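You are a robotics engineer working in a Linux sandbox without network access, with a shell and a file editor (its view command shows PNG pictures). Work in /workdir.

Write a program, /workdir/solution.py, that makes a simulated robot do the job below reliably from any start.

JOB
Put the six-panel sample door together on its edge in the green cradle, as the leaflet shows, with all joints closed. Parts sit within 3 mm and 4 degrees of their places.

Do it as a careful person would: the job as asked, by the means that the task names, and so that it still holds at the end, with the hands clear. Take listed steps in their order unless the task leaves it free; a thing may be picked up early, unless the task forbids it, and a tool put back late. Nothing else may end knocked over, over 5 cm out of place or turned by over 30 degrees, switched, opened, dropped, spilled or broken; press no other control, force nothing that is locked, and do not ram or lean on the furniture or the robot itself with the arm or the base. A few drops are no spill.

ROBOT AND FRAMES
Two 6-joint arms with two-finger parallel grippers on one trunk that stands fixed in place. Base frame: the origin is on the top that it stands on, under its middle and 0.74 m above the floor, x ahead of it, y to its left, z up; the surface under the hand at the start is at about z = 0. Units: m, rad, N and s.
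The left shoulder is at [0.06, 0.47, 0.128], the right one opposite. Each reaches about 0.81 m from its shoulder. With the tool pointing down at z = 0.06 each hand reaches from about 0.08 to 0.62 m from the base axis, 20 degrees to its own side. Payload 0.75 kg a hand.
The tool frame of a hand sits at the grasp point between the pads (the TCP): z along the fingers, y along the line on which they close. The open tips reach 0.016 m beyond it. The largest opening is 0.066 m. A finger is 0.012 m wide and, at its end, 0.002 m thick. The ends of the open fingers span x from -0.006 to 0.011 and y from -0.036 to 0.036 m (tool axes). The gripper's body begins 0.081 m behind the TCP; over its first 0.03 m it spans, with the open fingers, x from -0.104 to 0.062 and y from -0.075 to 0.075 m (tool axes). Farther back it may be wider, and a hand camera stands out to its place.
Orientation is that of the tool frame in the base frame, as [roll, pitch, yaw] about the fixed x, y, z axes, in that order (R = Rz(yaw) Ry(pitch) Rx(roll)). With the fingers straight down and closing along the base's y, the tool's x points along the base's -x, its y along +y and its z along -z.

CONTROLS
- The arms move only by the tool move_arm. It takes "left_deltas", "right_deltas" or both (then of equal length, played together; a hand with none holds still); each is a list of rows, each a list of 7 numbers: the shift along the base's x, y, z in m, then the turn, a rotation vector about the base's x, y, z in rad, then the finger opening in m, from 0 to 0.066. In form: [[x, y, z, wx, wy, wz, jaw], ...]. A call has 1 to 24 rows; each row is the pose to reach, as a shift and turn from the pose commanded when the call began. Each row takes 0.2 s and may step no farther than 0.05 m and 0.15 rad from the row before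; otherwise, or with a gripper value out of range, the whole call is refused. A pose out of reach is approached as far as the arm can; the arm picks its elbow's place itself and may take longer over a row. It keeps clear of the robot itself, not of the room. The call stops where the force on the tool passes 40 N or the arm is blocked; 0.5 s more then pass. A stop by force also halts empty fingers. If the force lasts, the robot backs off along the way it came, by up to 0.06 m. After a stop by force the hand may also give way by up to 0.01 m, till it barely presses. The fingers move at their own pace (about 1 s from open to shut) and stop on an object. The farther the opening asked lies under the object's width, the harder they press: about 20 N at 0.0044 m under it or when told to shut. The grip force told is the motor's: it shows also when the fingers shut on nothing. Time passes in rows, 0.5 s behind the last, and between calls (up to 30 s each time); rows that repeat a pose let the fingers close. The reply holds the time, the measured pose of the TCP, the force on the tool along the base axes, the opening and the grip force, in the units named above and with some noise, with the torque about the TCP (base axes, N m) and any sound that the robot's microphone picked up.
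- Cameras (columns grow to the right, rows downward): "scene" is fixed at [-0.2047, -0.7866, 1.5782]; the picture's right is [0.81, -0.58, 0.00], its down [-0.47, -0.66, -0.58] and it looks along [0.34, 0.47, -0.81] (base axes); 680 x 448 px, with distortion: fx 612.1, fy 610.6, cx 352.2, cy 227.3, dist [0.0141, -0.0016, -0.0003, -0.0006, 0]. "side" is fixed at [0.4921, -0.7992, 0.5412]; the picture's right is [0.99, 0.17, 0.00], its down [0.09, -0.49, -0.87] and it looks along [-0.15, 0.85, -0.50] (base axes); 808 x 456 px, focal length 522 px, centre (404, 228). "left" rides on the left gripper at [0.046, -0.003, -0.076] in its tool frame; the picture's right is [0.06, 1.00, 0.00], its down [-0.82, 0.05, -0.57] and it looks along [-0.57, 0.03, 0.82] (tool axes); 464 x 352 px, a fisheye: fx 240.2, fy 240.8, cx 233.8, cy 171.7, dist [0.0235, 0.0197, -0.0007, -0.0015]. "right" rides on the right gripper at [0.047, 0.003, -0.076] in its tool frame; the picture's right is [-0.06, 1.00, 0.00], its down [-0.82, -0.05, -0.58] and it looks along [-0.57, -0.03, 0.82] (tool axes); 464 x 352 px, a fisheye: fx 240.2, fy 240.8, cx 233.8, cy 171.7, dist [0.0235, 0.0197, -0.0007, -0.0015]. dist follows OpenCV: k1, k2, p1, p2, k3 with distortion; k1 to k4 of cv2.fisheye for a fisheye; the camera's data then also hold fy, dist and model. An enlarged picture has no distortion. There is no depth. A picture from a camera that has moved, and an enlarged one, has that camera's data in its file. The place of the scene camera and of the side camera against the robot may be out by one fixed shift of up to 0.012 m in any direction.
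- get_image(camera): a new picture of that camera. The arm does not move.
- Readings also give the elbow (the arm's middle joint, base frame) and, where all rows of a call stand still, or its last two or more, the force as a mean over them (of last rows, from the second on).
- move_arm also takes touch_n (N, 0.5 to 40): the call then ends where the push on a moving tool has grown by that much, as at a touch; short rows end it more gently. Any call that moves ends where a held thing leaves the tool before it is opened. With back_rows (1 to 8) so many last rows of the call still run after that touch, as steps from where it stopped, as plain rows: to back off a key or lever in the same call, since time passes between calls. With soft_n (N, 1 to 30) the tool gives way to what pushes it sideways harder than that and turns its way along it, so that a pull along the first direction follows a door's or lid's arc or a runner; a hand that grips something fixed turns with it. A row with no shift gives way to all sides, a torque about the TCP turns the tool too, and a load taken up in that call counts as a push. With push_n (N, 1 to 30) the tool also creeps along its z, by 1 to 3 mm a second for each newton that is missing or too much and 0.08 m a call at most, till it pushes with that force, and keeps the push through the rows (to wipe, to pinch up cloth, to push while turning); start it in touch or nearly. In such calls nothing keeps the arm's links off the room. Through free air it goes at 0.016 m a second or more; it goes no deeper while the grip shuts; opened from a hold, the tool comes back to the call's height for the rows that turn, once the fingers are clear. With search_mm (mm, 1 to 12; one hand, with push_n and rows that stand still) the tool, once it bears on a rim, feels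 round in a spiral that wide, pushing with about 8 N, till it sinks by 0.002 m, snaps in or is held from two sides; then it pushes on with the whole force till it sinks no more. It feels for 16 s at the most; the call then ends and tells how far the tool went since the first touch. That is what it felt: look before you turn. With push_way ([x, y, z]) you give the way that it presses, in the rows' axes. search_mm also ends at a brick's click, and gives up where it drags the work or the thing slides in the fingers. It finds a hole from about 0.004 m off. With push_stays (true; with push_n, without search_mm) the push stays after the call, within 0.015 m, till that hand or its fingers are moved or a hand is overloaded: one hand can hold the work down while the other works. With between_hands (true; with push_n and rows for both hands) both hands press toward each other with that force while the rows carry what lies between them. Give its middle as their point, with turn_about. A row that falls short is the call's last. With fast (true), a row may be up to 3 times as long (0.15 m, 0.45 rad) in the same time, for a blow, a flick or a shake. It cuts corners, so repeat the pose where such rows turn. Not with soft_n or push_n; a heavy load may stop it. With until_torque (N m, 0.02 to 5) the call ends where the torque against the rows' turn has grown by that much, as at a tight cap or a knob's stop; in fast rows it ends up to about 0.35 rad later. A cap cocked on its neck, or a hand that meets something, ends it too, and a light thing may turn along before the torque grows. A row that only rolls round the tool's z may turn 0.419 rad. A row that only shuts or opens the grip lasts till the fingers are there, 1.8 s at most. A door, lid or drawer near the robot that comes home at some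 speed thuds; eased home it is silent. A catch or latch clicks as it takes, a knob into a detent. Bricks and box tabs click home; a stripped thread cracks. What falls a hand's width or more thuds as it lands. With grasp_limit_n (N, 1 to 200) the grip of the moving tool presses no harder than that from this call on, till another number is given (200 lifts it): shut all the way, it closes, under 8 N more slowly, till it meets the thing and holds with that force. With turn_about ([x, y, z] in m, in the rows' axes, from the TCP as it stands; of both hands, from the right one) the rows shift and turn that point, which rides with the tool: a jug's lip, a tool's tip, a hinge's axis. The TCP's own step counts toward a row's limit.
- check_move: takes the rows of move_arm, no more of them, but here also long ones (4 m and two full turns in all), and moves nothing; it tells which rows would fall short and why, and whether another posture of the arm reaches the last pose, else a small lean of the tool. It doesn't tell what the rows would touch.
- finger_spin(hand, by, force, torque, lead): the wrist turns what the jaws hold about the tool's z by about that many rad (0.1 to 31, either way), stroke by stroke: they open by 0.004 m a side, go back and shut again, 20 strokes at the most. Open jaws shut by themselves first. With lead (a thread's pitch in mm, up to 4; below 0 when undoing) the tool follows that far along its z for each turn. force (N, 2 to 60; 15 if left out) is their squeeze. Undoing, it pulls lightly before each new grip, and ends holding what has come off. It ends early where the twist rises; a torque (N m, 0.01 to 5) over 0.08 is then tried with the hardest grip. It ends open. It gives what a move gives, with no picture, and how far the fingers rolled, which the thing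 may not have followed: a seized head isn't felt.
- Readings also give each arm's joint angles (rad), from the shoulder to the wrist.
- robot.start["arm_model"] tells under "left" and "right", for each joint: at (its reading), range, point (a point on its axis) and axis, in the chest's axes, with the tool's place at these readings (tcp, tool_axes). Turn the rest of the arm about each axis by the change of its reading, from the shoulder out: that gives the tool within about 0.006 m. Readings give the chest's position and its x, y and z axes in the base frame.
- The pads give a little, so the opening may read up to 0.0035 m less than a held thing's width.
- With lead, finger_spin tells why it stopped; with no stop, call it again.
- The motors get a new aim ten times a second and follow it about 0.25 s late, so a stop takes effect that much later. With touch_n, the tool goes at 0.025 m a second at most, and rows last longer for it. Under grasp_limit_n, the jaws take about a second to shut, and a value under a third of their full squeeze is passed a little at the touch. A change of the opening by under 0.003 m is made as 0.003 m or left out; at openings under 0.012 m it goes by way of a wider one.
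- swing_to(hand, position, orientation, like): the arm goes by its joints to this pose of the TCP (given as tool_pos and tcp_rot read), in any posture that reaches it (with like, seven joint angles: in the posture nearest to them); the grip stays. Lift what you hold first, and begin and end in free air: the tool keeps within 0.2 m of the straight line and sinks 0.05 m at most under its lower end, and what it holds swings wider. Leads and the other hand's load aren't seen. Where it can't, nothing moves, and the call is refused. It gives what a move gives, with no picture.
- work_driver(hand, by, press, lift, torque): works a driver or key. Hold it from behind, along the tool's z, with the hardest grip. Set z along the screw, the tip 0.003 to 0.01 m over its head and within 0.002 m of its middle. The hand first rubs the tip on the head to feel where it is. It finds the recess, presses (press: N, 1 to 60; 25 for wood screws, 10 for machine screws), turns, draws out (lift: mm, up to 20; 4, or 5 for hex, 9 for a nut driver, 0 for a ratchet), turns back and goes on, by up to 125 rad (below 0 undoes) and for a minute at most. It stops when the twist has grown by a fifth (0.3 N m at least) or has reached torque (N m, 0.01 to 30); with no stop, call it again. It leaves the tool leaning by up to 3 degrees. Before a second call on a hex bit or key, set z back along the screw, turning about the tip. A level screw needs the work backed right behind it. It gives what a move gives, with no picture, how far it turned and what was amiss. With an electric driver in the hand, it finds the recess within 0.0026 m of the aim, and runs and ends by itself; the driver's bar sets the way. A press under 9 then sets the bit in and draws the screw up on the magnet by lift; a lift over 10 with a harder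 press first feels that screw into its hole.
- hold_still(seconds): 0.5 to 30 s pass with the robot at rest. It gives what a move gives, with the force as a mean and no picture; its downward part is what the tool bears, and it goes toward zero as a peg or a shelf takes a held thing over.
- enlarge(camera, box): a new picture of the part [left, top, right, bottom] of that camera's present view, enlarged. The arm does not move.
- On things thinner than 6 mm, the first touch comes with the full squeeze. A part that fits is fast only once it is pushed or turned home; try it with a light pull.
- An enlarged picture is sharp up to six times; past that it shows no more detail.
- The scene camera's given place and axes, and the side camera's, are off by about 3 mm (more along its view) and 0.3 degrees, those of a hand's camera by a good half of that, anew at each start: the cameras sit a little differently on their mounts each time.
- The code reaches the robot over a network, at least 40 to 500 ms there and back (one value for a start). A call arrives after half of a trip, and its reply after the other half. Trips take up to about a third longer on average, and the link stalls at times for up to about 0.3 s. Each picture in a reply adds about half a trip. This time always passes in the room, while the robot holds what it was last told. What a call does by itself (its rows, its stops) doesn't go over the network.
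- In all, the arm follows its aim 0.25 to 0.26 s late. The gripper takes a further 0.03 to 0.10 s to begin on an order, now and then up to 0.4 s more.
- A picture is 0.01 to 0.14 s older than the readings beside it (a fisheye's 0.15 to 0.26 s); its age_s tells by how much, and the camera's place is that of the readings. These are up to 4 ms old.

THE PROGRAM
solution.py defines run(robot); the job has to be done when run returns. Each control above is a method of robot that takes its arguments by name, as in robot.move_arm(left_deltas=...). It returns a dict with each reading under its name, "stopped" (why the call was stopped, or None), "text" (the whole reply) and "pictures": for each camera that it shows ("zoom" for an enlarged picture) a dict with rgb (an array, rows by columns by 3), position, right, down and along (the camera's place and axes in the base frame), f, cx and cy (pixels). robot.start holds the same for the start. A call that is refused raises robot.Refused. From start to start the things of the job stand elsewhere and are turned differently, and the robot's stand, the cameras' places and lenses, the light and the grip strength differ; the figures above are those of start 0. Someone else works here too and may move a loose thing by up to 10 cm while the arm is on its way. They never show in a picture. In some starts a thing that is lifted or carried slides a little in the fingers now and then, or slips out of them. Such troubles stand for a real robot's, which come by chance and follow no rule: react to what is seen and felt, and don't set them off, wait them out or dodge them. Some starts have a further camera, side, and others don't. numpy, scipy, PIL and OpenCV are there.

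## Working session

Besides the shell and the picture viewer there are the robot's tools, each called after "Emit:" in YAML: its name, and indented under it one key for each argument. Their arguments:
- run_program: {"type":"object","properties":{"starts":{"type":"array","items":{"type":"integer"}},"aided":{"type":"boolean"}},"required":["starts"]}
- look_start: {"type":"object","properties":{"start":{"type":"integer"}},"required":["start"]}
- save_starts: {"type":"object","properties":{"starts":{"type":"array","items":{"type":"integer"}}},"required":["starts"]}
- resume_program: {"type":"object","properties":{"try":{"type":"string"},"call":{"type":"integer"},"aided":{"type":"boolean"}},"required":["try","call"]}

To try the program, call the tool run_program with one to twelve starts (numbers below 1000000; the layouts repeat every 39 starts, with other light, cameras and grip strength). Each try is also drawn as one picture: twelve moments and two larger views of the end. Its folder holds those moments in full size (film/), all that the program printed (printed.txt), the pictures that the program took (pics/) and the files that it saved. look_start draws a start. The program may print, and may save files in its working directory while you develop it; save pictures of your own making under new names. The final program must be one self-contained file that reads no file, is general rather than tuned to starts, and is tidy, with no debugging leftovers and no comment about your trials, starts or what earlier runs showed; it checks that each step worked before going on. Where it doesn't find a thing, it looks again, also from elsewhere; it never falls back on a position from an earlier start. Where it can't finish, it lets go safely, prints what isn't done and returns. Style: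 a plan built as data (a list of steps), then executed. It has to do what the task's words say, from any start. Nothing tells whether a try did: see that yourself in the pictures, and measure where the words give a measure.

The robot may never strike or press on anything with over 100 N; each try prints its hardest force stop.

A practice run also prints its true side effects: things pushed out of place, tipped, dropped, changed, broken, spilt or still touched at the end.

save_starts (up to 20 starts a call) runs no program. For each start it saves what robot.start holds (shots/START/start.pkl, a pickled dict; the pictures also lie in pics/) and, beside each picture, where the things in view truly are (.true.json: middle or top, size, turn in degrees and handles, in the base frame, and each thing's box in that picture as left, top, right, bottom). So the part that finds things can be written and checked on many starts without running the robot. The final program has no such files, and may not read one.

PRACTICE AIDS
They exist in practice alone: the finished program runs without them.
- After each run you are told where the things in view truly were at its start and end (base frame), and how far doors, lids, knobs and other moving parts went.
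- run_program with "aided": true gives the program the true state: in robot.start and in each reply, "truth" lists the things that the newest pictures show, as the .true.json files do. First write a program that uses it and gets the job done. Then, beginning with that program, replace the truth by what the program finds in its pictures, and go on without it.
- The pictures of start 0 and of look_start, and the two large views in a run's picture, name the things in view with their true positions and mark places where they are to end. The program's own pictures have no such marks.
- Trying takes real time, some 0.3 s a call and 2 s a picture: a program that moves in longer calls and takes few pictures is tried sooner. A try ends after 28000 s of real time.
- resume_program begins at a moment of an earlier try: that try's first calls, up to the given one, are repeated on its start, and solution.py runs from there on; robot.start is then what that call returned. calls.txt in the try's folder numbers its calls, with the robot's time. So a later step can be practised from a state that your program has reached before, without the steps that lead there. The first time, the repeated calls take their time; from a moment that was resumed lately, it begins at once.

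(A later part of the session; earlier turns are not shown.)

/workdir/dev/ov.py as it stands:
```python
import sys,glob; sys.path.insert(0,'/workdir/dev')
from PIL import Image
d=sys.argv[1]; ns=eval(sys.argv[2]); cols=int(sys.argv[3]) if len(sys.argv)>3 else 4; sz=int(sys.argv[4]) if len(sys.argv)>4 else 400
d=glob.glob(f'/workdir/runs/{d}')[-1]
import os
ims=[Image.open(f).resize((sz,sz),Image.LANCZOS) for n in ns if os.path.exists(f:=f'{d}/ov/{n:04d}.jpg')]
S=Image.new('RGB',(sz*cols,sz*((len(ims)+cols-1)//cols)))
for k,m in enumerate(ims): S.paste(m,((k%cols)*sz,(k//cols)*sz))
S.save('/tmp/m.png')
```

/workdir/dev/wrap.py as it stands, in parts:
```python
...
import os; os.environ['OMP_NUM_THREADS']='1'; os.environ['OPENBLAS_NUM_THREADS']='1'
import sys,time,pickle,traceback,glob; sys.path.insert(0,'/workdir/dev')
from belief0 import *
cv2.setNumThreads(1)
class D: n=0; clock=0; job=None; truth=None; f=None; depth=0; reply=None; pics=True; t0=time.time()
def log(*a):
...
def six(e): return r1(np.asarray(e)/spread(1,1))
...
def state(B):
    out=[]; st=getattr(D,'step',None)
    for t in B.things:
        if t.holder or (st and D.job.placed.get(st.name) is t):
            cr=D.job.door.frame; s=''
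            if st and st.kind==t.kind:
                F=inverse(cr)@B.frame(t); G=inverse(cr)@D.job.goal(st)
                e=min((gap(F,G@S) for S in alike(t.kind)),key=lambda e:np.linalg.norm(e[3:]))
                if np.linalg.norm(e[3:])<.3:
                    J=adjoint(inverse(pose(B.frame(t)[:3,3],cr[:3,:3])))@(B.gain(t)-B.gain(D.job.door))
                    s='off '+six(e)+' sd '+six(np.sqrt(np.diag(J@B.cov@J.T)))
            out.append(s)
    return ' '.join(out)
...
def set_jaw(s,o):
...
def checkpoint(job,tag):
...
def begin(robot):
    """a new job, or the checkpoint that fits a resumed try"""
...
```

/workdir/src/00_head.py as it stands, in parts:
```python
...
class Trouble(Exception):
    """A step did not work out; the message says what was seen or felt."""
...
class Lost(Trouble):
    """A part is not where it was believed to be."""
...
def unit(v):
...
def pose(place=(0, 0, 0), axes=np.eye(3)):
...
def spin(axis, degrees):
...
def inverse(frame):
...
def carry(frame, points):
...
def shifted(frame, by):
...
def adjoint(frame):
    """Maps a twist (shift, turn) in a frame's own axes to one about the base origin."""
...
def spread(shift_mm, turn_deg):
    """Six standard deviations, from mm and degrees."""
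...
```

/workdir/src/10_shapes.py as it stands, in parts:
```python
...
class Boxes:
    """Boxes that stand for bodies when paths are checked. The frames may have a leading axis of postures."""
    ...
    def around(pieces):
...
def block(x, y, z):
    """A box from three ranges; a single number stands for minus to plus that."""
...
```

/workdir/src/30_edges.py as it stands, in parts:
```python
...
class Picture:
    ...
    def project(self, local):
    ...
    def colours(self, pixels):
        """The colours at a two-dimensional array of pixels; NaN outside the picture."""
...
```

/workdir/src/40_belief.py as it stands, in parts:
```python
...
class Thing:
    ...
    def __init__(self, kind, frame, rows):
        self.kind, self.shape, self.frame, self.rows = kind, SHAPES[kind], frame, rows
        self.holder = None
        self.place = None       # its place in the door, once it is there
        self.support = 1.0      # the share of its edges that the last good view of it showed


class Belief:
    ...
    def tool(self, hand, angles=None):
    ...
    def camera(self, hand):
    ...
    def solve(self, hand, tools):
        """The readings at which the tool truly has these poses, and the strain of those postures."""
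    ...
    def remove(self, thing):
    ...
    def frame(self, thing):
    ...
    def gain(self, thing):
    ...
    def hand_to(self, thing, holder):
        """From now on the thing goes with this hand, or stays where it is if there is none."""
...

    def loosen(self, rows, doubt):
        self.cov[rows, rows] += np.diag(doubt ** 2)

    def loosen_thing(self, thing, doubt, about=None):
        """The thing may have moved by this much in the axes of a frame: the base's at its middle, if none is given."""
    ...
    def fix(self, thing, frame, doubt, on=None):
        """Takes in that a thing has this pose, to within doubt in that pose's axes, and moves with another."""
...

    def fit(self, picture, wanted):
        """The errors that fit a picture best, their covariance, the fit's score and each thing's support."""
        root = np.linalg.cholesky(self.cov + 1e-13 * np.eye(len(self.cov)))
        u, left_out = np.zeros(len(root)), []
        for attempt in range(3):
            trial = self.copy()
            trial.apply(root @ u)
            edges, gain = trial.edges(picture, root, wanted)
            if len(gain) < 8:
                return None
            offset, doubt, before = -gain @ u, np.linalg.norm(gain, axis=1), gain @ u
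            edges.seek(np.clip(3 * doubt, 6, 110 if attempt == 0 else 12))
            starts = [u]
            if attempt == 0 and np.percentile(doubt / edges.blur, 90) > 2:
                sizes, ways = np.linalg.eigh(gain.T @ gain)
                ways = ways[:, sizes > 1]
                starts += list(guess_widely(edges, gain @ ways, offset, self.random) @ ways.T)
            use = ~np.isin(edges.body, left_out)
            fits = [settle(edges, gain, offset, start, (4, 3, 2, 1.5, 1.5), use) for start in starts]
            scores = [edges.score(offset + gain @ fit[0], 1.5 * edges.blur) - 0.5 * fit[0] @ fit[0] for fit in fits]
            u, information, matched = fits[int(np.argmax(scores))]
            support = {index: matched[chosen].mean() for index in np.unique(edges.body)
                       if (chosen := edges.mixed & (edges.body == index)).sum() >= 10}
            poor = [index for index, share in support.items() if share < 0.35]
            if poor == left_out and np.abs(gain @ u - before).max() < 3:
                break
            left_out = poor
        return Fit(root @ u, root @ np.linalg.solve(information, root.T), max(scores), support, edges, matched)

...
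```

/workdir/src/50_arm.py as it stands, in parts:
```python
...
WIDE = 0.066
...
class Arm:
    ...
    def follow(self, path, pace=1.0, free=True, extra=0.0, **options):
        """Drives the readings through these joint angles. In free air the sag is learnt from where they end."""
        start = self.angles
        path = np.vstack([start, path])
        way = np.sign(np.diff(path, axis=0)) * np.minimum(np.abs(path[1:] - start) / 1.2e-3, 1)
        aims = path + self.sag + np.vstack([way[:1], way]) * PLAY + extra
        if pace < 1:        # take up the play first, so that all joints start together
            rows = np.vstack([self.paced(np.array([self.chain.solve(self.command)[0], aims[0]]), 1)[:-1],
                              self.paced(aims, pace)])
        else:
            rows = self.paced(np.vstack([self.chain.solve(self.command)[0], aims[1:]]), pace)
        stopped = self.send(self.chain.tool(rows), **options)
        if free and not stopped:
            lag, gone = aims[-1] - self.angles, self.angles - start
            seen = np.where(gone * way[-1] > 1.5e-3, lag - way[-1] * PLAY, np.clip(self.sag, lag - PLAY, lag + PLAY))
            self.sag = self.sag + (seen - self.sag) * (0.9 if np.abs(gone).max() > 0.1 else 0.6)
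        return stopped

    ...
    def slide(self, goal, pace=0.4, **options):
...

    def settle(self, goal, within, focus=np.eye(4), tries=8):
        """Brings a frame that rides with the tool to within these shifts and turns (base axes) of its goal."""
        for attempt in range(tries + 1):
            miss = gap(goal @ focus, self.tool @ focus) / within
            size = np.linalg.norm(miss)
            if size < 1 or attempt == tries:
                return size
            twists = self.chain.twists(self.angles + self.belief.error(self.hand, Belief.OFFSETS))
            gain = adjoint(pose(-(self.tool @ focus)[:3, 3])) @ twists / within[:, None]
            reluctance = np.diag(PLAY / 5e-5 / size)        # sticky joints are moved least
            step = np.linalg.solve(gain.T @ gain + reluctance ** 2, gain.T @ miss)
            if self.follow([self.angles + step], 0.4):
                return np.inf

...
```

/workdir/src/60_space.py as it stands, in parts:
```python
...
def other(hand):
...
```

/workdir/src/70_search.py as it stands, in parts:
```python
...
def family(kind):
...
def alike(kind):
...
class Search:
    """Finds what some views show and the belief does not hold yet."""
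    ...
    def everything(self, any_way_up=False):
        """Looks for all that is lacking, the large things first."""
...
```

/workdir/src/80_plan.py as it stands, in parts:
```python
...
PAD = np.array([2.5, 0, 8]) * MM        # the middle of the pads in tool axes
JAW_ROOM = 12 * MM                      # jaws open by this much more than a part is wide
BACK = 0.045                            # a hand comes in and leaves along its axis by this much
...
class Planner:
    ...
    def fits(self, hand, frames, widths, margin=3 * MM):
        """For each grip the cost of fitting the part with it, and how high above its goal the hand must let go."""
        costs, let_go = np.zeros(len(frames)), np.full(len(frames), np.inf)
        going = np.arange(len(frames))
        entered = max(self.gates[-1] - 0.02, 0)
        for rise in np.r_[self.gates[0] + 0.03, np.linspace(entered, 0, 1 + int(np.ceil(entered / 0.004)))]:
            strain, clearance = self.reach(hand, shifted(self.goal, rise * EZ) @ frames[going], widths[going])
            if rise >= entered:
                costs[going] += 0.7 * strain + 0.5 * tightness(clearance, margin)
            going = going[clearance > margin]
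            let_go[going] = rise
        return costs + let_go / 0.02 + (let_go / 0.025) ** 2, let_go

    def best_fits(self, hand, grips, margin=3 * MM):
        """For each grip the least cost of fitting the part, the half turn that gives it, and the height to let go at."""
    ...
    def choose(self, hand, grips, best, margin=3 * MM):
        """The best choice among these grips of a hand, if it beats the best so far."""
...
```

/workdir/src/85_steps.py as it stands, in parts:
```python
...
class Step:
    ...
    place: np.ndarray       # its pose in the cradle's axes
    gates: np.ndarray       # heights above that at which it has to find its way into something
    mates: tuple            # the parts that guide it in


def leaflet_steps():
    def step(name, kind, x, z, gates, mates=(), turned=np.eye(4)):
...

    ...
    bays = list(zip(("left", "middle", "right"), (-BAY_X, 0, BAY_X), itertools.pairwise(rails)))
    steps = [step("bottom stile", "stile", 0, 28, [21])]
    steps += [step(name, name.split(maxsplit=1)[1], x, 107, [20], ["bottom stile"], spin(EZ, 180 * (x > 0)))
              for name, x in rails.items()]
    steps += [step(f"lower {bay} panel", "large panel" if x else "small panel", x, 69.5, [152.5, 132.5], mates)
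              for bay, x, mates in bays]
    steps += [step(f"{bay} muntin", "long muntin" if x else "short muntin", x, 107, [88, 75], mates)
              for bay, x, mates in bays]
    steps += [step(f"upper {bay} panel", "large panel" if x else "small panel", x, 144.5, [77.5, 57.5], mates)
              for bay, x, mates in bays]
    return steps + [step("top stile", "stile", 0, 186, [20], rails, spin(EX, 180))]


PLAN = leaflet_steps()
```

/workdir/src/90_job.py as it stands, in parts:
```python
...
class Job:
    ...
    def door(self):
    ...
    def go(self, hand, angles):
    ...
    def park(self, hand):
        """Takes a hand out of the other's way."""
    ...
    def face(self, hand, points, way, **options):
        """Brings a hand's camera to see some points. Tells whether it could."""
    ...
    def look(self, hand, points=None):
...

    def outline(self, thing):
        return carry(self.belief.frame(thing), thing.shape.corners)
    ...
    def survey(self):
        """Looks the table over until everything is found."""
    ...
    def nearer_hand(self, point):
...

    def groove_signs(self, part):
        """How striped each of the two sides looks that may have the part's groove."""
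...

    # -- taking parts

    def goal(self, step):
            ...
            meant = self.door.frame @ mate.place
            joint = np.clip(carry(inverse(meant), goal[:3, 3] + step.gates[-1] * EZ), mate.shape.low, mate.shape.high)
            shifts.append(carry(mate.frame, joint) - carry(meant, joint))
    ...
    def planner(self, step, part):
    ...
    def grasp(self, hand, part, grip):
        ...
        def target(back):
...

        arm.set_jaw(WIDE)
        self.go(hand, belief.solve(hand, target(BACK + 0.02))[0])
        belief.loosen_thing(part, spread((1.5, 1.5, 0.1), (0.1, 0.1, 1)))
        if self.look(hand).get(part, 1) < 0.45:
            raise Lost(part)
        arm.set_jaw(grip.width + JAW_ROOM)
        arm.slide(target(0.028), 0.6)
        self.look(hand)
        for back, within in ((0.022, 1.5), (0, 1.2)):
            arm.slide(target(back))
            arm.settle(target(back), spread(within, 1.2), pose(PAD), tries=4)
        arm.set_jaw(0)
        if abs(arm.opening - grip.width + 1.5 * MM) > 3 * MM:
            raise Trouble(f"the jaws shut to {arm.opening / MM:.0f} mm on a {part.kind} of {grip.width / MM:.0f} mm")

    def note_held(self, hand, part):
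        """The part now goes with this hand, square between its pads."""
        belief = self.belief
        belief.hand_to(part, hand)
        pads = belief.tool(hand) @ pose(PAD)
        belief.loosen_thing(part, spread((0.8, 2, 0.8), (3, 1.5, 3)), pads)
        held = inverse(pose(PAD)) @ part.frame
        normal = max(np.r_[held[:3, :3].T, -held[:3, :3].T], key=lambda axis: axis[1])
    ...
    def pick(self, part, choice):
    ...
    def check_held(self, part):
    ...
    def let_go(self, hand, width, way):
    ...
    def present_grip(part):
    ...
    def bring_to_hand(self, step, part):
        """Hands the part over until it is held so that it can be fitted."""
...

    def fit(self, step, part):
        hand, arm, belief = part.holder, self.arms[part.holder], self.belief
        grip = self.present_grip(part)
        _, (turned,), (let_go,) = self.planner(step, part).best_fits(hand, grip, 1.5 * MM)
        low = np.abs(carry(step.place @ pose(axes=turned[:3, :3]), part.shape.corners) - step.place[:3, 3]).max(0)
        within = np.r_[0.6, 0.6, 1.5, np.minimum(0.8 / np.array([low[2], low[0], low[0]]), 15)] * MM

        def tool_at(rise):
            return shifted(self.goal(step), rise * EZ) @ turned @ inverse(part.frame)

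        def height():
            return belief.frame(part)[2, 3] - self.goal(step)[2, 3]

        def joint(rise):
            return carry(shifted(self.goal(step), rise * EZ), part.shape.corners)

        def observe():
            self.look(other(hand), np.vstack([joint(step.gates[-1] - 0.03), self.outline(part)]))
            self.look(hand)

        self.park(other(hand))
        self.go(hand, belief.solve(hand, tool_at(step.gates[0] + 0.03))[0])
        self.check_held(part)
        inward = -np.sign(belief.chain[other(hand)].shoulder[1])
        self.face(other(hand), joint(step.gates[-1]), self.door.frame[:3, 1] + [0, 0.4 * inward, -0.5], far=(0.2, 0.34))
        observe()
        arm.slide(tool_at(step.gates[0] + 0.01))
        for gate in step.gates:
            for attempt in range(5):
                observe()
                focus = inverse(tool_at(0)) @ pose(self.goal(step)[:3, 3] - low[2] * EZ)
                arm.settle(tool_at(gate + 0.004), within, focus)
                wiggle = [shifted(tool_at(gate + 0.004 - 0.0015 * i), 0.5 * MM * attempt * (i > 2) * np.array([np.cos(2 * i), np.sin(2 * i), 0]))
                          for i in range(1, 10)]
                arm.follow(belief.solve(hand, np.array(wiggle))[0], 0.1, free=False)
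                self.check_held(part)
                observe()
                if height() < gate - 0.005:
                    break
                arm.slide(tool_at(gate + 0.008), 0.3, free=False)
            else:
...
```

View /workdir/runs/011_start3/film.png

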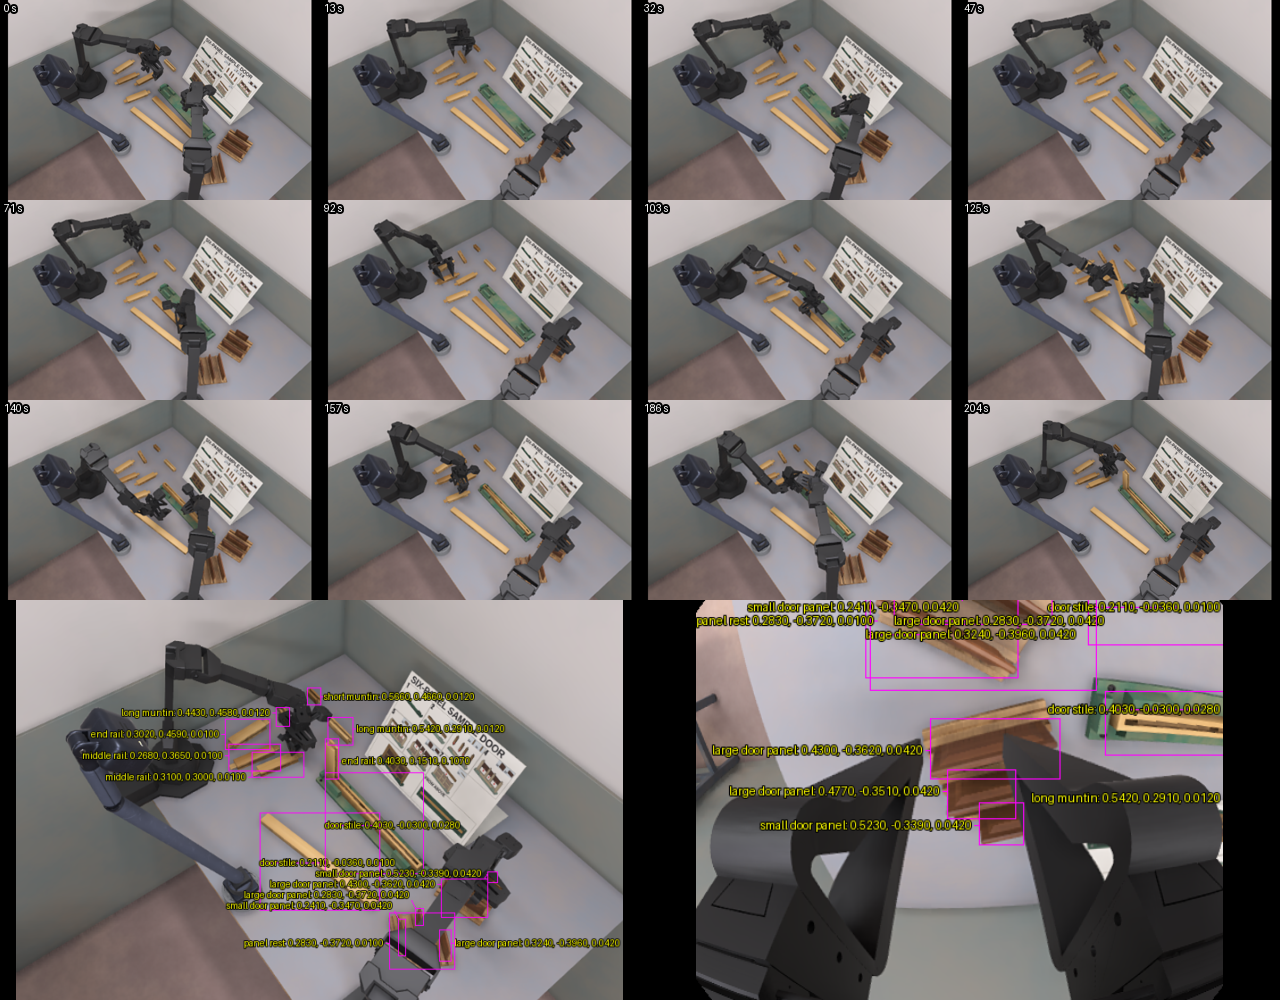

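```bash
cd /workdir; python - <<'E'
p='src/85_steps.py'; s=open(p).read()
s=s.replace("gates: np.ndarray       # heights above that at which it has to find its way into something","gates: np.ndarray       # spans of height above that in which it has to find its way into something")
s=s.replace("28, [21])","28, [(21, 12)])").replace("107, [20], [","107, [(20, 13)], [").replace("[152.5, 132.5]","[(152.5, 150), (132.5, 131)]").replace("[88, 75]","[(88, 86), (75, 68)]").replace("[77.5, 57.5]","[(77.5, 75), (57.5, 56)]").replace("186, [20], rails","186, [(20, 13)], rails")
s=s.replace('''    steps += [step(f"lower {bay} panel", "large panel" if x else "small panel", x, 69.5, [(152.5, 150), (132.5, 131)], mates)
              for''','''    steps += [step(f"lower {bay} panel", "large panel" if x else "small panel", x, 69.5,
                   [(152.5, 150), (132.5, 131)], mates) for''')
open(p,'w').write(s)
p='src/80_plan.py'; s=open(p).read()
s=s.replace("entered = max(self.gates[-1] - 0.02, 0)","entered = max(self.gates.min() - 0.014, 0)").replace("self.gates[0] + 0.03","self.gates.max() + 0.03")
open(p,'w').write(s)
p='src/50_arm.py'; s=open(p).read()
s=s.replace('''            self.sag = self.sag + (seen - self.sag) * (0.9 if np.abs(gone).max() > 0.1 else 0.6)''','''            self.sag = self.sag + np.clip(seen - self.sag, -0.012, 0.012) * (0.9 if np.abs(gone).max() > 0.1 else 0.6)''')
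s=s.replace("def settle(self, goal, within, focus=np.eye(4), tries=8):","def settle(self, goal, within, focus=np.eye(4), tries=3):")
open(p,'w').write(s)

p='src/90_job.py'; s=open(p).read()
a=s.index('    def groove_signs'); b=s.index('    # -- taking parts')
s=s[:a]+'''    def relocate(self, part):
        """Forgets a part that is not where it was and looks for it, at first near there."""
        belief, near = self.belief, self.belief.frame(part)[:3, 3]
        hand = part.holder or self.nearer_hand(near)
        on_rest = [thing for thing in belief.things if thing.kind == "rest" and not part.holder
                   and np.linalg.norm(thing.frame[:2, 3] - near[:2]) < 0.07]
        belief.remove(part)
        self.unseen = [Boxes.around([block(130, 130, (0, 80 if on_rest else 35))]).at(pose(near * [1, 1, 0]))]
        self.arms[hand].set_jaw(WIDE)
        self.park(other(hand))
        views = self.views(hand, [(near[:2], way) for way in ((0.35, 0), (-0.2, 0.3), (-0.2, -0.3))])
        if Search(belief, views).everything(any_way_up=True):
            self.survey()
        self.unseen = []

    def stripes(self, part, axis, side):
        """The greatest step in brightness across one side of a part; None if that side cannot be seen."""
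        hand, length = self.nearer_hand(part.frame[:3, 3]), np.eye(3)[2 - axis]
        middle = side * part.shape.high[axis] * np.eye(3)[axis]
        if part.kind == "stile":        # between its mortises
            middle += BAY_X * MM * EX * np.sign(part.frame[1, 0] * self.belief.chain[hand].shoulder[1])
        patch = middle + (np.linspace(-25, 25, 25)[:, None, None] * length + np.linspace(-7, 7, 15)[:, None] * EY) * MM
        points = carry(part.frame, patch).reshape(-1, 3)
        self.park(other(hand))
        if not self.face(hand, points[::31], unit(-side * part.frame[:3, axis] - EZ), within=12, far=(0.15, 0.22)):
            return None
        self.look_at(hand, part)
        picture = self.arms[hand].picture(points)
        local = carry(inverse(self.belief.camera(hand)) @ part.frame, patch)
        profile = np.log(picture.colours(picture.project(local)).mean((0, 2)))
        steps = profile[2:] - profile[:-2]
        return np.abs(steps - np.median(steps)).max()

    def find_groove(self, part):
        """Makes sure on which side a part that has one groove has it."""
        axis, unclear = (2 if part.kind == "stile" else 0), 0.11
        here = self.stripes(part, axis, 1) or unclear
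        if here < 2 * unclear:
            there = self.stripes(part, axis, -1) or unclear
            if there == here:
                raise Trouble(f"the groove of a {part.kind} cannot be seen")
            if there > here:
                self.belief.turn_over(part, spin(EY, 180))
        part.groove_seen = True

'''+s[b:]
s=s.replace('''    def outline(self''','''    def look_at(self, hand, part):
        if self.look(hand).get(part, 1) < 0.45:
            raise Lost(part)

    def outline(self''')
s=s.replace("goal[:3, 3] + step.gates[-1] * EZ","goal[:3, 3] + step.gates.min() * EZ")
a=s.index('        arm.set_jaw(WIDE)\n        self.go(hand, belief.solve(hand, target'); b=s.index('    def note_held')
s=s[:a]+'''        arm.set_jaw(WIDE)
        self.go(hand, belief.solve(hand, target(BACK + 0.02))[0])
        belief.loosen_thing(part, spread((1.5, 1.5, 0.1), (0.1, 0.1, 1)))
        self.look_at(hand, part)
        arm.set_jaw(grip.width + JAW_ROOM)
        try:
            arm.slide(target(0.028), 0.6)
            self.look_at(hand, part)
            arm.settle(target(0.024), spread(2, 1.5), pose(PAD))
            arm.slide(target(0), 0.3, free=False)
            self.look_at(hand, part)
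            if np.linalg.norm(gap(target(0), arm.tool)[:3]) > 6 * MM:
                raise Lost(part)
            arm.settle(target(0), spread(1.5, 1.5), pose(PAD), tries=2)
            arm.set_jaw(0)
            if abs(arm.opening - grip.width) > 3.5 * MM:
                raise Lost(part)
        except Lost:
            self.let_go(hand, grip.width, -(BACK + 0.02) * arm.tool[:3, 2])
            raise

'''+s[b:]
a=s.index('    def fit(self')
s=s[:a]+'''    def fit(self, step, part):
        hand, arm, belief = part.holder, self.arms[part.holder], self.belief
        grip = self.present_grip(part)
        _, (turned,), (let_go,) = self.planner(step, part).best_fits(hand, grip, 1.5 * MM)
        half = part.shape.high
        within = np.r_[0.9, 0.9, 2, np.minimum(1.1 / half[[2, 0, 0]], 20)] * MM

        def tool_at(rise, aside=0.0):
            return shifted(self.goal(step) @ pose(aside * EX), rise * EZ) @ turned @ inverse(part.frame)

        def observe():
            self.look(other(hand), np.vstack([self.outline(part), self.outline(part) - 0.02 * EZ]))
            self.look(hand)

        self.park(other(hand))
        self.go(hand, belief.solve(hand, tool_at(step.gates.max() + 0.03))[0])
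        self.check_held(part)
        inward = -np.sign(belief.chain[other(hand)].shoulder[1])
        self.face(other(hand), self.outline(part) - 0.04 * EZ, self.door.frame[:3, 1] + [0, 0.4 * inward, -0.5], far=(0.2, 0.34))
        observe()
        arm.slide(tool_at(step.gates.max() + 0.01))
        observe()
        for top, bottom in step.gates:
            for aside in np.array([0, 0, 0.8, -0.8, 0, 1.5, -1.5, 0.5, -0.5, 0]) * MM:
                focus = inverse(tool_at(0)) @ pose(self.goal(step)[:3, 3] - half[2] * EZ)
                arm.settle(tool_at(top + 0.004, aside), within, focus)
                arm.slide(tool_at(bottom - 0.007, aside), 0.06, free=False)
                self.note_contact(part)
                observe()
                if self.height(step, part) < bottom - 0.003:
                    break
                arm.slide(tool_at(top + 0.007), 0.2, free=False)
                self.note_contact(part)
                observe()
            else:
                raise Trouble(f"the {step.name} does not go in")
        arm.slide(tool_at(let_go or -0.004), 0.15, free=False)
        self.note_contact(part)
        observe()
        belief.hand_to(part, None)
        part.place = step.place @ turned
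        self.placed[step.name] = part
        self.let_go(hand, grip.width[0], (BACK + 0.02) * EZ)
        self.verify(step, part, other(hand))

    def height(self, step, part):
        """How far the higher end of a part is above its goal."""
        goal = self.goal(step)
        meant = min((goal @ turned for turned in alike(part.kind)), key=lambda frame: np.linalg.norm(gap(frame, self.belief.frame(part))[3:]))
        ends = np.outer([-1, 1], part.shape.high * EX)
        return (carry(self.belief.frame(part), ends) - carry(meant, ends))[:, 2].max()

    def note_contact(self, part):
        """The held part has touched the door: it may have slipped, and the door's parts may have given way."""
        self.belief.loosen_thing(part, spread((0.7, 0.2, 0.7), (0.4, 2, 0.4)), self.belief.tool(part.holder) @ pose(PAD))
        for thing in self.placed.values():
            if family(thing.kind) == "rail":
                self.belief.loosen_thing(thing, spread((0.15, 0.1, 0.05), (0.3, 0.3, 0.1)), shifted(self.door.frame @ thing.place, -SHOULDER * MM * EZ))

    def verify(self, step, part, hand):
        belief, meant = self.belief, self.door.frame @ part.place
        rise = max(part.frame[2, 3] - meant[2, 3], 0)
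        belief.loosen_thing(part, spread(200, 30))
        part.frame = shifted(meant, rise / 2 * EZ)
        belief.fix(part, part.frame, spread((0.7, 0.5, 2 + rise / MM / 2), (0.7, 1.5, 0.5)), belief.gain(self.door))
        self.look(hand, np.vstack([carry(meant, part.shape.corners), carry(shifted(meant, rise * EZ), part.shape.corners)]))
        support = self.look(hand, self.outline(part)).get(part, 0)
        if support < 0.5 or self.height(step, part) > 2 * MM:
            raise Trouble(f"the {step.name} is not down in its place")

    def carry_out(self, step):
        for _ in range(6):
            try:
                for part in self.belief.things:
                    if part.kind == step.kind in ALIKE and not part.groove_seen:
                        self.find_groove(part)
                part, choice = self.choose(step)
                self.pick(part, choice)
                self.bring_to_hand(step, part)
                return self.fit(step, part)
            except Lost as lost:
                self.relocate(lost.part)
        raise Trouble(f"the {step.name} was lost again and again")
'''
open(p,'w').write(s)
p='src/40_belief.py'; s=open(p).read()
s=s.replace('''        self.support = 1.0 ''','''        self.groove_seen = False
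        self.support = 1.0 ''')
s=s.replace('''    def loosen(self, rows''','''    def turn_over(self, thing, half_turn):
        change = np.eye(len(self.cov))
        change[thing.rows, thing.rows] = adjoint(inverse(half_turn))
        self.cov = change @ self.cov @ change.T
        thing.frame = thing.frame @ half_turn

    def loosen(self, rows''')
open(p,'w').write(s)
p='dev/wrap.py'; s=open(p).read()
s+='''
_str=Job.stripes
def stripes(s,*a):
    r=_str(s,*a); log('stripes',a[1:],r); return r
Job.stripes=stripes
'''
s=s.replace("s='off '+six(e)+' sd '+six(np.sqrt(np.diag(J@B.cov@J.T)))","s='off '+six(e)+(' sd '+six(np.sqrt(np.diag(J@B.cov@J.T))) if D.sd else '')").replace("class D: n=0;","class D: sd=0; n=0;")
open(p,'w').write(s)
E
cat > solution.py <<'E'
import sys; sys.path.insert(0,'/workdir/dev')
from wrap import *
def run(robot):
    job,tag=begin(robot); k=0
    try:
        if tag is None: job.survey()
        else: k=int(tag)
        for i in range(k,15):
            checkpoint(job,i); D.step=PLAN[i]; log('STEP',i,PLAN[i].name); job.carry_out(PLAN[i])
        checkpoint(job,i+1); job.park('left'); job.park('right')
    except Exception as e:
        log(traceback.format_exc()); print('ERR',getattr(D,'step',None) and D.step.name,repr(e)[:200])
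    print('calls',D.n,'real',round(time.time()-D.t0))
E
cat > dev/lv.sh <<'E'
#!/bin/bash
# compact log view: lv.sh RUN FROM TO [pattern]
awk -v a=$2 -v b=$3 '$1+0>=a && $1+0<=b && $1 ~ /^[0-9]+$/' /workdir/runs/$1/log.txt | grep -E "${4:-.}" | grep -v 'CHECKPOINT' | sed -E 's/^ *([0-9]+) +[0-9.]+ /\1/; s/-0\.0/0/g; s/([ [-])0\.0/\10/g; s/([ [-])0\./\1./g; s/  +/ /g' | cut -c1-${W:-150}
E
chmod +x dev/lv.sh
```

```text
(no output)
```

Emit:
run_program:
  starts: [3,0,8,13]

```text
start 3: the program ran to its end; ended at 213 s after 170 calls; force stops 0; side effects: door stile is still touched; picture: runs/012_start3/film.png
truly, at the start (base frame, m): door stile middle [0.211, -0.036, 0.01], turned -78.0 degrees; door stile middle [0.325, -0.052, 0.01], turned -87.0 degrees; end rail middle [0.241, 0.217, 0.01], turned -101.0 degrees; middle rail middle [0.268, 0.365, 0.01], turned -98.0 degrees; middle rail middle [0.359, 0.293, 0.01], turned -93.0 degrees; end rail middle [0.302, 0.459, 0.01], turned -85.0 degrees; long muntin middle [0.443, 0.458, 0.012], turned 80.0 degrees; short muntin middle [0.566, 0.466, 0.012], turned 89.0 degrees; long muntin middle [0.542, 0.291, 0.012], turned -91.0 degrees; large door panel middle [0.324, -0.396, 0.042], turned -121.0 degrees; small door panel middle [0.241, -0.347, 0.042], turned -121.0 degrees; large door panel middle [0.283, -0.372, 0.042], turned -121.0 degrees; large door panel middle [0.477, -0.351, 0.042], turned -76.0 degrees; small door panel middle [0.523, -0.339, 0.042], turned -76.0 degrees; large door panel middle [0.43, -0.362, 0.042], turned -76.0 degrees; panel rest middle [0.283, -0.372, 0.01], turned -121.0 degrees
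truly, at the end (base frame, m): door stile middle [0.211, -0.036, 0.01], turned -78.0 degrees; door stile middle [0.402, -0.032, 0.053], turned -90.0 degrees; end rail middle [0.241, 0.217, 0.01], turned -101.0 degrees; middle rail middle [0.268, 0.365, 0.01], turned -98.0 degrees; middle rail middle [0.359, 0.293, 0.01], turned -93.0 degrees; end rail middle [0.302, 0.459, 0.01], turned -85.0 degrees; long muntin middle [0.443, 0.458, 0.012], turned 80.0 degrees; short muntin middle [0.566, 0.466, 0.012], turned 89.0 degrees; long muntin middle [0.542, 0.291, 0.012], turned -91.0 degrees; large door panel middle [0.324, -0.396, 0.042], turned -121.0 degrees; small door panel middle [0.241, -0.347, 0.042], turned -121.0 degrees; large door panel middle [0.283, -0.372, 0.042], turned -121.0 degrees; large door panel middle [0.477, -0.351, 0.042], turned -76.0 degrees; small door panel middle [0.523, -0.339, 0.042], turned -76.0 degrees; large door panel middle [0.43, -0.362, 0.042], turned -76.0 degrees; door leaflet middle [0.64, -0.04, 0.133], turned -91.0 degrees
ERR bottom stile Trouble('the bottom stile does not go in')
calls 170 real 196

start 0: the program ran to its end; ended at 136 s after 95 calls; force stops 0; side effects: none; picture: runs/012_start0/film.png
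truly, at the start (base frame, m): door stile middle [0.21, 0.015, 0.01], turned -96.0 degrees; door stile middle [0.308, 0.023, 0.01], turned -95.0 degrees; end rail middle [0.329, 0.29, 0.01], turned -93.0 degrees; middle rail middle [0.405, 0.41, 0.01], turned -96.0 degrees; middle rail middle [0.209, 0.345, 0.01], turned -89.0 degrees; end rail middle [0.252, 0.512, 0.01], turned -109.0 degrees; long muntin middle [0.66, 0.423, 0.012], turned 118.0 degrees; short muntin middle [0.495, 0.569, 0.012], turned 85.0 degrees; long muntin middle [0.521, -0.039, 0.012], turned -99.0 degrees; large door panel middle [0.276, -0.302, 0.042], turned -88.0 degrees; small door panel middle [0.181, -0.306, 0.042], turned -88.0 degrees; large door panel middle [0.228, -0.304, 0.042], turned -88.0 degrees; large door panel middle [0.519, -0.332, 0.042], turned -90.0 degrees; small door panel middle [0.567, -0.333, 0.042], turned -90.0 degrees; large door panel middle [0.471, -0.332, 0.042], turned -90.0 degrees; panel rest middle [0.228, -0.304, 0.01], turned -88.0 degrees
truly, at the end (base frame, m): door stile middle [0.21, 0.015, 0.01], turned -96.0 degrees; door stile middle [0.403, 0.021, 0.028], turned -90.0 degrees; end rail middle [0.329, 0.29, 0.01], turned -93.0 degrees; middle rail middle [0.405, 0.41, 0.01], turned -96.0 degrees; middle rail middle [0.209, 0.345, 0.01], turned -89.0 degrees; end rail middle [0.252, 0.512, 0.01], turned -109.0 degrees; long muntin middle [0.66, 0.423, 0.012], turned 118.0 degrees; short muntin middle [0.495, 0.569, 0.012], turned 85.0 degrees; long muntin middle [0.521, -0.039, 0.012], turned -99.0 degrees; large door panel middle [0.276, -0.302, 0.042], turned -88.0 degrees; small door panel middle [0.181, -0.306, 0.042], turned -88.0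 degrees; large door panel middle [0.228, -0.304, 0.042], turned -88.0 degrees; large door panel middle [0.519, -0.332, 0.042], turned -90.0 degrees; small door panel middle [0.567, -0.333, 0.042], turned -90.0 degrees; large door panel middle [0.471, -0.332, 0.042], turned -90.0 degrees; door leaflet middle [0.677, 0.02, 0.133], turned -90.0 degrees
ERR bottom stile Trouble('the bottom stile is not down in its place')
calls 95 real 121

start 8: the program ran to its end; ended at 393 s after 289 calls; force stops 0; side effects: none; picture: runs/012_start8/film.png
truly, at the start (base frame, m): door stile middle [0.222, -0.003, 0.01], turned -78.0 degrees; door stile middle [0.32, -0.035, 0.01], turned -91.0 degrees; end rail middle [0.293, 0.238, 0.01], turned -84.0 degrees; middle rail middle [0.392, 0.373, 0.01], turned -96.0 degrees; middle rail middle [0.287, 0.305, 0.01], turned -86.0 degrees; end rail middle [0.346, 0.447, 0.01], turned -90.0 degrees; long muntin middle [0.616, 0.469, 0.012], turned 27.0 degrees; short muntin middle [0.471, 0.14, 0.012], turned -149.0 degrees; long muntin middle [0.569, 0.349, 0.012], turned -72.0 degrees; large door panel middle [0.3, -0.326, 0.042], turned -77.0 degrees; small door panel middle [0.206, -0.348, 0.042], turned -77.0 degrees; large door panel middle [0.253, -0.337, 0.042], turned -77.0 degrees; large door panel middle [0.532, -0.356, 0.042], turned -116.0 degrees; small door panel middle [0.575, -0.378, 0.042], turned -116.0 degrees; large door panel middle [0.489, -0.335, 0.042], turned -116.0 degrees; panel rest middle [0.253, -0.337, 0.01], turned -77.0 degrees
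truly, at the end (base frame, m): door stile middle [0.222, -0.003, 0.01], turned -78.0 degrees; door stile middle [0.403, -0.03, 0.028], turned -90.0 degrees; end rail middle [0.403, 0.151, 0.107], turned -90.0 degrees; middle rail middle [0.403, 0.013, 0.107], turned -89.0 degrees; middle rail middle [0.403, -0.074, 0.107], turned -90.0 degrees; end rail middle [0.249, 0.343, 0.01], turned -172.0 degrees; long muntin middle [0.616, 0.469, 0.012], turned 27.0 degrees; short muntin middle [0.471, 0.14, 0.012], turned -149.0 degrees; long muntin middle [0.569, 0.349, 0.012], turned -72.0 degrees; large door panel middle [0.3, -0.326, 0.042], turned -77.0 degrees; small door panel middle [0.206, -0.348, 0.042], turned -77.0 degrees; large door panel middle [0.253, -0.337, 0.042], turned -77.0 degrees; large door panel middle [0.532, -0.356, 0.042], turned -116.0 degrees; small door panel middle [0.575, -0.378, 0.042], turned -116.0 degrees; large door panel middle [0.489, -0.335, 0.042], turned -116.0 degrees; panel rest middle [0.253, -0.337, 0.01], turned -77.0 degrees
ERR right end rail Trouble('the left arm was stopped on its way: stopped in row 15 (left hand): the held thing left the tool; the commanded pose is now the measured one')
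calls 289 real 334

start 13: the program ran to its end; ended at 248 s after 169 calls; force stops 0; side effects: door stile is still touched; picture: runs/012_start13/film.png
truly, at the start (base frame, m): door stile middle [0.239, 0.024, 0.01], turned -93.0 degrees; door stile middle [0.318, 0.046, 0.01], turned -86.0 degrees; end rail middle [0.332, 0.288, 0.01], turned -85.0 degrees; middle rail middle [0.247, 0.427, 0.01], turned -93.0 degrees; middle rail middle [0.316, 0.364, 0.01], turned -84.0 degrees; end rail middle [0.273, 0.495, 0.01], turned -99.0 degrees; long muntin middle [0.641, 0.465, 0.012], turned 80.0 degrees; short muntin middle [0.585, 0.35, 0.012], turned -47.0 degrees; long muntin middle [0.481, 0.382, 0.012], turned 106.0 degrees; large door panel middle [0.3, -0.296, 0.042], turned -56.0 degrees; small door panel middle [0.22, -0.35, 0.042], turned -56.0 degrees; large door panel middle [0.26, -0.323, 0.042], turned -56.0 degrees; large door panel middle [0.58, -0.304, 0.042], turned -74.0 degrees; small door panel middle [0.626, -0.291, 0.042], turned -74.0 degrees; large door panel middle [0.534, -0.317, 0.042], turned -74.0 degrees; panel rest middle [0.26, -0.323, 0.01], turned -56.0 degrees
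truly, at the end (base frame, m): door stile middle [0.239, 0.024, 0.01], turned -93.0 degrees; door stile middle [0.402, 0.02, 0.053], turned -90.0 degrees; end rail middle [0.332, 0.288, 0.01], turned -85.0 degrees; middle rail middle [0.247, 0.427, 0.01], turned -93.0 degrees; middle rail middle [0.316, 0.364, 0.01], turned -84.0 degrees; end rail middle [0.273, 0.495, 0.01], turned -99.0 degrees; long muntin middle [0.641, 0.465, 0.012], turned 80.0 degrees; short muntin middle [0.585, 0.35, 0.012], turned -47.0 degrees; long muntin middle [0.481, 0.382, 0.012], turned 106.0 degrees; large door panel middle [0.3, -0.296, 0.042], turned -56.0 degrees; small door panel middle [0.22, -0.35, 0.042], turned -56.0 degrees; large door panel middle [0.26, -0.323, 0.042], turned -56.0 degrees; large door panel middle [0.58, -0.304, 0.042], turned -74.0 degrees; small door panel middle [0.626, -0.291, 0.042], turned -74.0 degrees; large door panel middle [0.534, -0.317, 0.042], turned -74.0 degrees; door leaflet middle [0.619, 0.033, 0.133], turned -83.0 degrees
ERR bottom stile Trouble('the bottom stile does not go in')
calls 169 real 214
```

```bash
cd /workdir; dev/lv.sh 012_start3 70 110; echo; dev/lv.sh 012_start0 84 95; echo; dev/lv.sh 012_start8 275 289; grep stripes runs/012_*/log.txt | awk '{print $(NF-1),$NF}' | cut -c1-10 | tr '\n' ' '; python dev/ov.py 012_start3 "range(72,92)" 4 400
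```

```text
70 settle 1 .9 [-.7 -1.2 1.0 -.4 -.9 0] -> [.4 -.5 -.9 -.3 -.8 -.2]
71 jaw r 0 -> 19.7 F 20.0
72 jaw l 44 -> 43.7 F .1
73 push l lag [-1.7 -1.1 3.0 -.2 -.4 -.2] F [-.3 -.8 -1.5] 
74 see r *stile:9 dT [.1 .1] slip [.8 -.8 1.0 -.2 -1.4 -.6] 
75fit bottom stile stile
77 see r *stile:9 dT [.7 .1] slip [-.1 .1 0 -.1 0 .1] off [-.2 -4.2 47.6 -.7 -.4 .3]
79 see l *stile:8 dT [1.4 .2] slip [.1 -.1 -.2 .1 0 .1] off [.2 -3.8 47.9 -.8 -.5 0]
80 see r *stile:9 dT [0 0] slip [0 0 .1 0 0 0] off [-.2 -2.9 48.4 -.6 -.4 0]
82 see l *stile:9 dT [.1 0] slip [.1 0 .1 .1 .1 -.1] off [-.8 1.7 32.3 .6 0 -.2]
83 see r *stile:9 dT [.2 .1] slip [0 0 .1 0 0 0] off [-.6 1.0 32.6 .6 -.1 -.1]
85 settle 2 .9 [1.2 .5 7.6 -.1 -.6 -.1] -> [.6 .1 -.9 -.1 0 -.1]
86 push r lag [1.1 1.2 2.9 .3 -.1 .1] F [.5 1.9 1.4] off [-1.3 1.1 8.0 .1 .3 .1]
87 see l *stile:9 dT [.1 0] slip [.1 0 .2 .1 2.6 0] off [-1.0 1.2 7.0 .2 -2.2 0]
88 see r *stile:9 dT [.6 .1] slip [-.4 .1 .1 0 .1 0] off [-.8 .6 7.4 .1 -2.5 .1]
89 push r lag [-.8 1.1 -3.6 -.4 .2 0] F [2.3 2.1 .8] off [-1.0 -.9 24.3 -.2 -.4 .1]
90 see l *stile:9 dT [.1 0] slip [.2 -.1 .3 .2 .2 .1] off [-1.0 -.7 23.8 -.1 -.6 -.2]
91 see r *stile:9 dT [.2 .1] slip [-.3 0 -.1 -.1 -.1 0] off [-.8 -1.1 24.2 -.2 -.6 .1]
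94 settle 3 2.1 [-1.2 .7 -.8 -.6 .2 .1] -> [-1.1 -1.1 -1.3 -.8 .1 .3]
95 push r lag [.7 2.0 4.0 .4 -.4 .2] F [-1.2 .6 1.1] off [-2.1 .8 9.1 .4 .4 .2]
96 see l *stile:9 dT [.1 0] slip [-.1 0 0 .1 1.9 .1] off [-1.9 .9 8.7 .4 -1.5 .1]
97 see r *stile:9 dT [.3 .1] slip [-.3 .1 0 0 .2 .1] off [-1.9 .4 8.8 .3 -1.7 .1]
98 push r lag [1.7 .1 -2.3 0 0 -.2] F [2.7 3.3 -.6] off [-.2 1.8 25.7 0 0 -.2]
99 see l *stile:9 dT [.1 0] slip [.2 0 .2 .2 .2 .2] off [0 1.9 25.3 0 -.2 -.5]
100 see r *stile:9 dT [.1 .1] slip [-.3 0 -.1 -.3 -.1 -.1] off [0 1.3 25.6 -.3 -.1 -.1]
102 settle 2 .9 [1.2 .7 .6 -.1 .3 -.1] -> [.3 0 -1.2 -.2 .1 -.1]
103 push r lag [1.0 2.4 5.9 .6 -.2 -.1] F [-.4 1.5 .2] off [-1.7 1.1 11.0 .2 .6 -.1]
104 see l *stile:9 dT [.1 0] slip [0 0 0 .1 1.9 0] off [-1.5 1.2 10.6 .2 -1.3 -.1]
105 see r *stile:9 dT [.3 0] slip [-.3 .1 .2 -.1 0 .1] off [-1.7 .5 10.8 0 -1.4 0]
106 push r lag [0 .7 -.7 -.2 .2 -.1] F [2.8 2.0 -.2] off [-.7 0 27.2 -.2 -.2 -.1]
107 see l *stile:9 dT [.1 0] slip [0 -.1 .1 .2 .2 .1] off [-.7 .2 27.0 -.1 -.4 -.3]
108 see r *stile:9 dT [.1 0] slip [-.1 0 0 -.2 0 -.1] off [-.5 -.1 26.9 -.3 -.4 0]

85 settle 3 .9 [.6 .7 8.8 .1 -.3 -.1] -> [-.5 0 -.5 .2 .1 .1]
86 push r lag [.5 .5 .5 -.1 -.2 -.1] F [1.1 .6 -1.0] off [-.6 .6 5.4 .2 -.1 -.1]
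87 see l *stile:9 dT [.2 .1] slip [0 0 0 -.2 .9 .1] off [-.6 .6 4.9 -.1 -1.0 -.1]
88 see r *stile:9 dT [.6 .1] slip [-.1 0 .1 0 -.1 -.1] off [-.1 .8 5.0 0 -1.0 0]
89 push r lag [.4 .8 4.5 .1 0 .1] F [-1.3 -2.8 9.7] off [-1.0 .3 .4 0 .1 .2]
90 see l *stile:9 dT [.1 .1] slip [-.2 -.1 -.5 .2 .4 .1] off [-.9 .6 .8 .2 -.3 0]
91 see r *stile:9 dT [.3 .1] slip [.2 .1 .4 .2 -.2 -.1] off [-.3 .7 .7 .4 -.2 .2]
92 jaw r 32 -> 31.6 F .2
93 push r lag [-.4 -.1 -5.4 -.4 .4 .1] F [.2 -.3 -.9] off [-.3 .7 .7 .4 -.2 .2]
93 verify bottom stile stile left
94 see l dT [.1 0] off [-.3 0 1.0 .3 -.3 .2]
95 see l dT [.1 0] off [-.4 .1 1.0 .5 -.3 .2]
95 TROUBLE in verify the bottom stile is not down in its place
95 TROUBLE in fit the bottom stile is not down in its place
95Traceback (most recent call last):

275 grasp left end rail 
276 jaw l 66 -> 65.9 F .1
278 see l dT [.6 0] 
279 jaw l 48 -> 48.1 F .1
281 see l dT [.2 .1] 
282 settle 1 .9 [1.3 .7 5.4 .1 -.2 0] -> [-.7 0 1.7 -.2 -.3 .1]
283 push l lag [.5 .7 1.0 -.1 0 .1] F [.3 -.4 .9] 
284 see l dT [.2 0] 
285 settle 1 .6 [.3 .7 1.6 0 .1 .1] -> [-.4 .7 .5 0 .2 .1]
286 jaw l 0 -> 35.3 F 26.9
287 push l lag [-1.7 .6 -1.2 .1 .3 -.3] F [-.8 .8 -1.9] 
288 see l *endrai:9 dT [.1 0] slip [-.2 -.5 .6 .3 -.4 -.3] 
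288hand_over end rail cost 4.7 left w36 at [-0 -3 25] z[01 .98 -.18] meet [270 73 199] next w20 at [0 -0 -25] z[.94 00 .34]
289 !! left stopped in row 15 (left hand): the held thing left the tool; the commanded pose is now the measured one ['heard: thud'] F [.3 -.4 .4]
289 TROUBLE in hand_over the left arm was stopped on its way: stopped in row 15 (left hand): the held thing left the tool; the commanded pose is now t
289Traceback (most recent call last):
1) 0.05266 -1) 0.4024 1) 0.05254 -1) 0.7554 1) 0.05115 -1) 0.5034 1) 0.03800 -1) 0.5257 1) 0.05944 -1) 0.2543 1) 0.03032 -1) 0.6633 1) 0.06982 -1) 0.4496 1) 0.01941 -1) 0.5959 1) None -1) 0.3724 1) 0.02363 -1) 0.4681 
```

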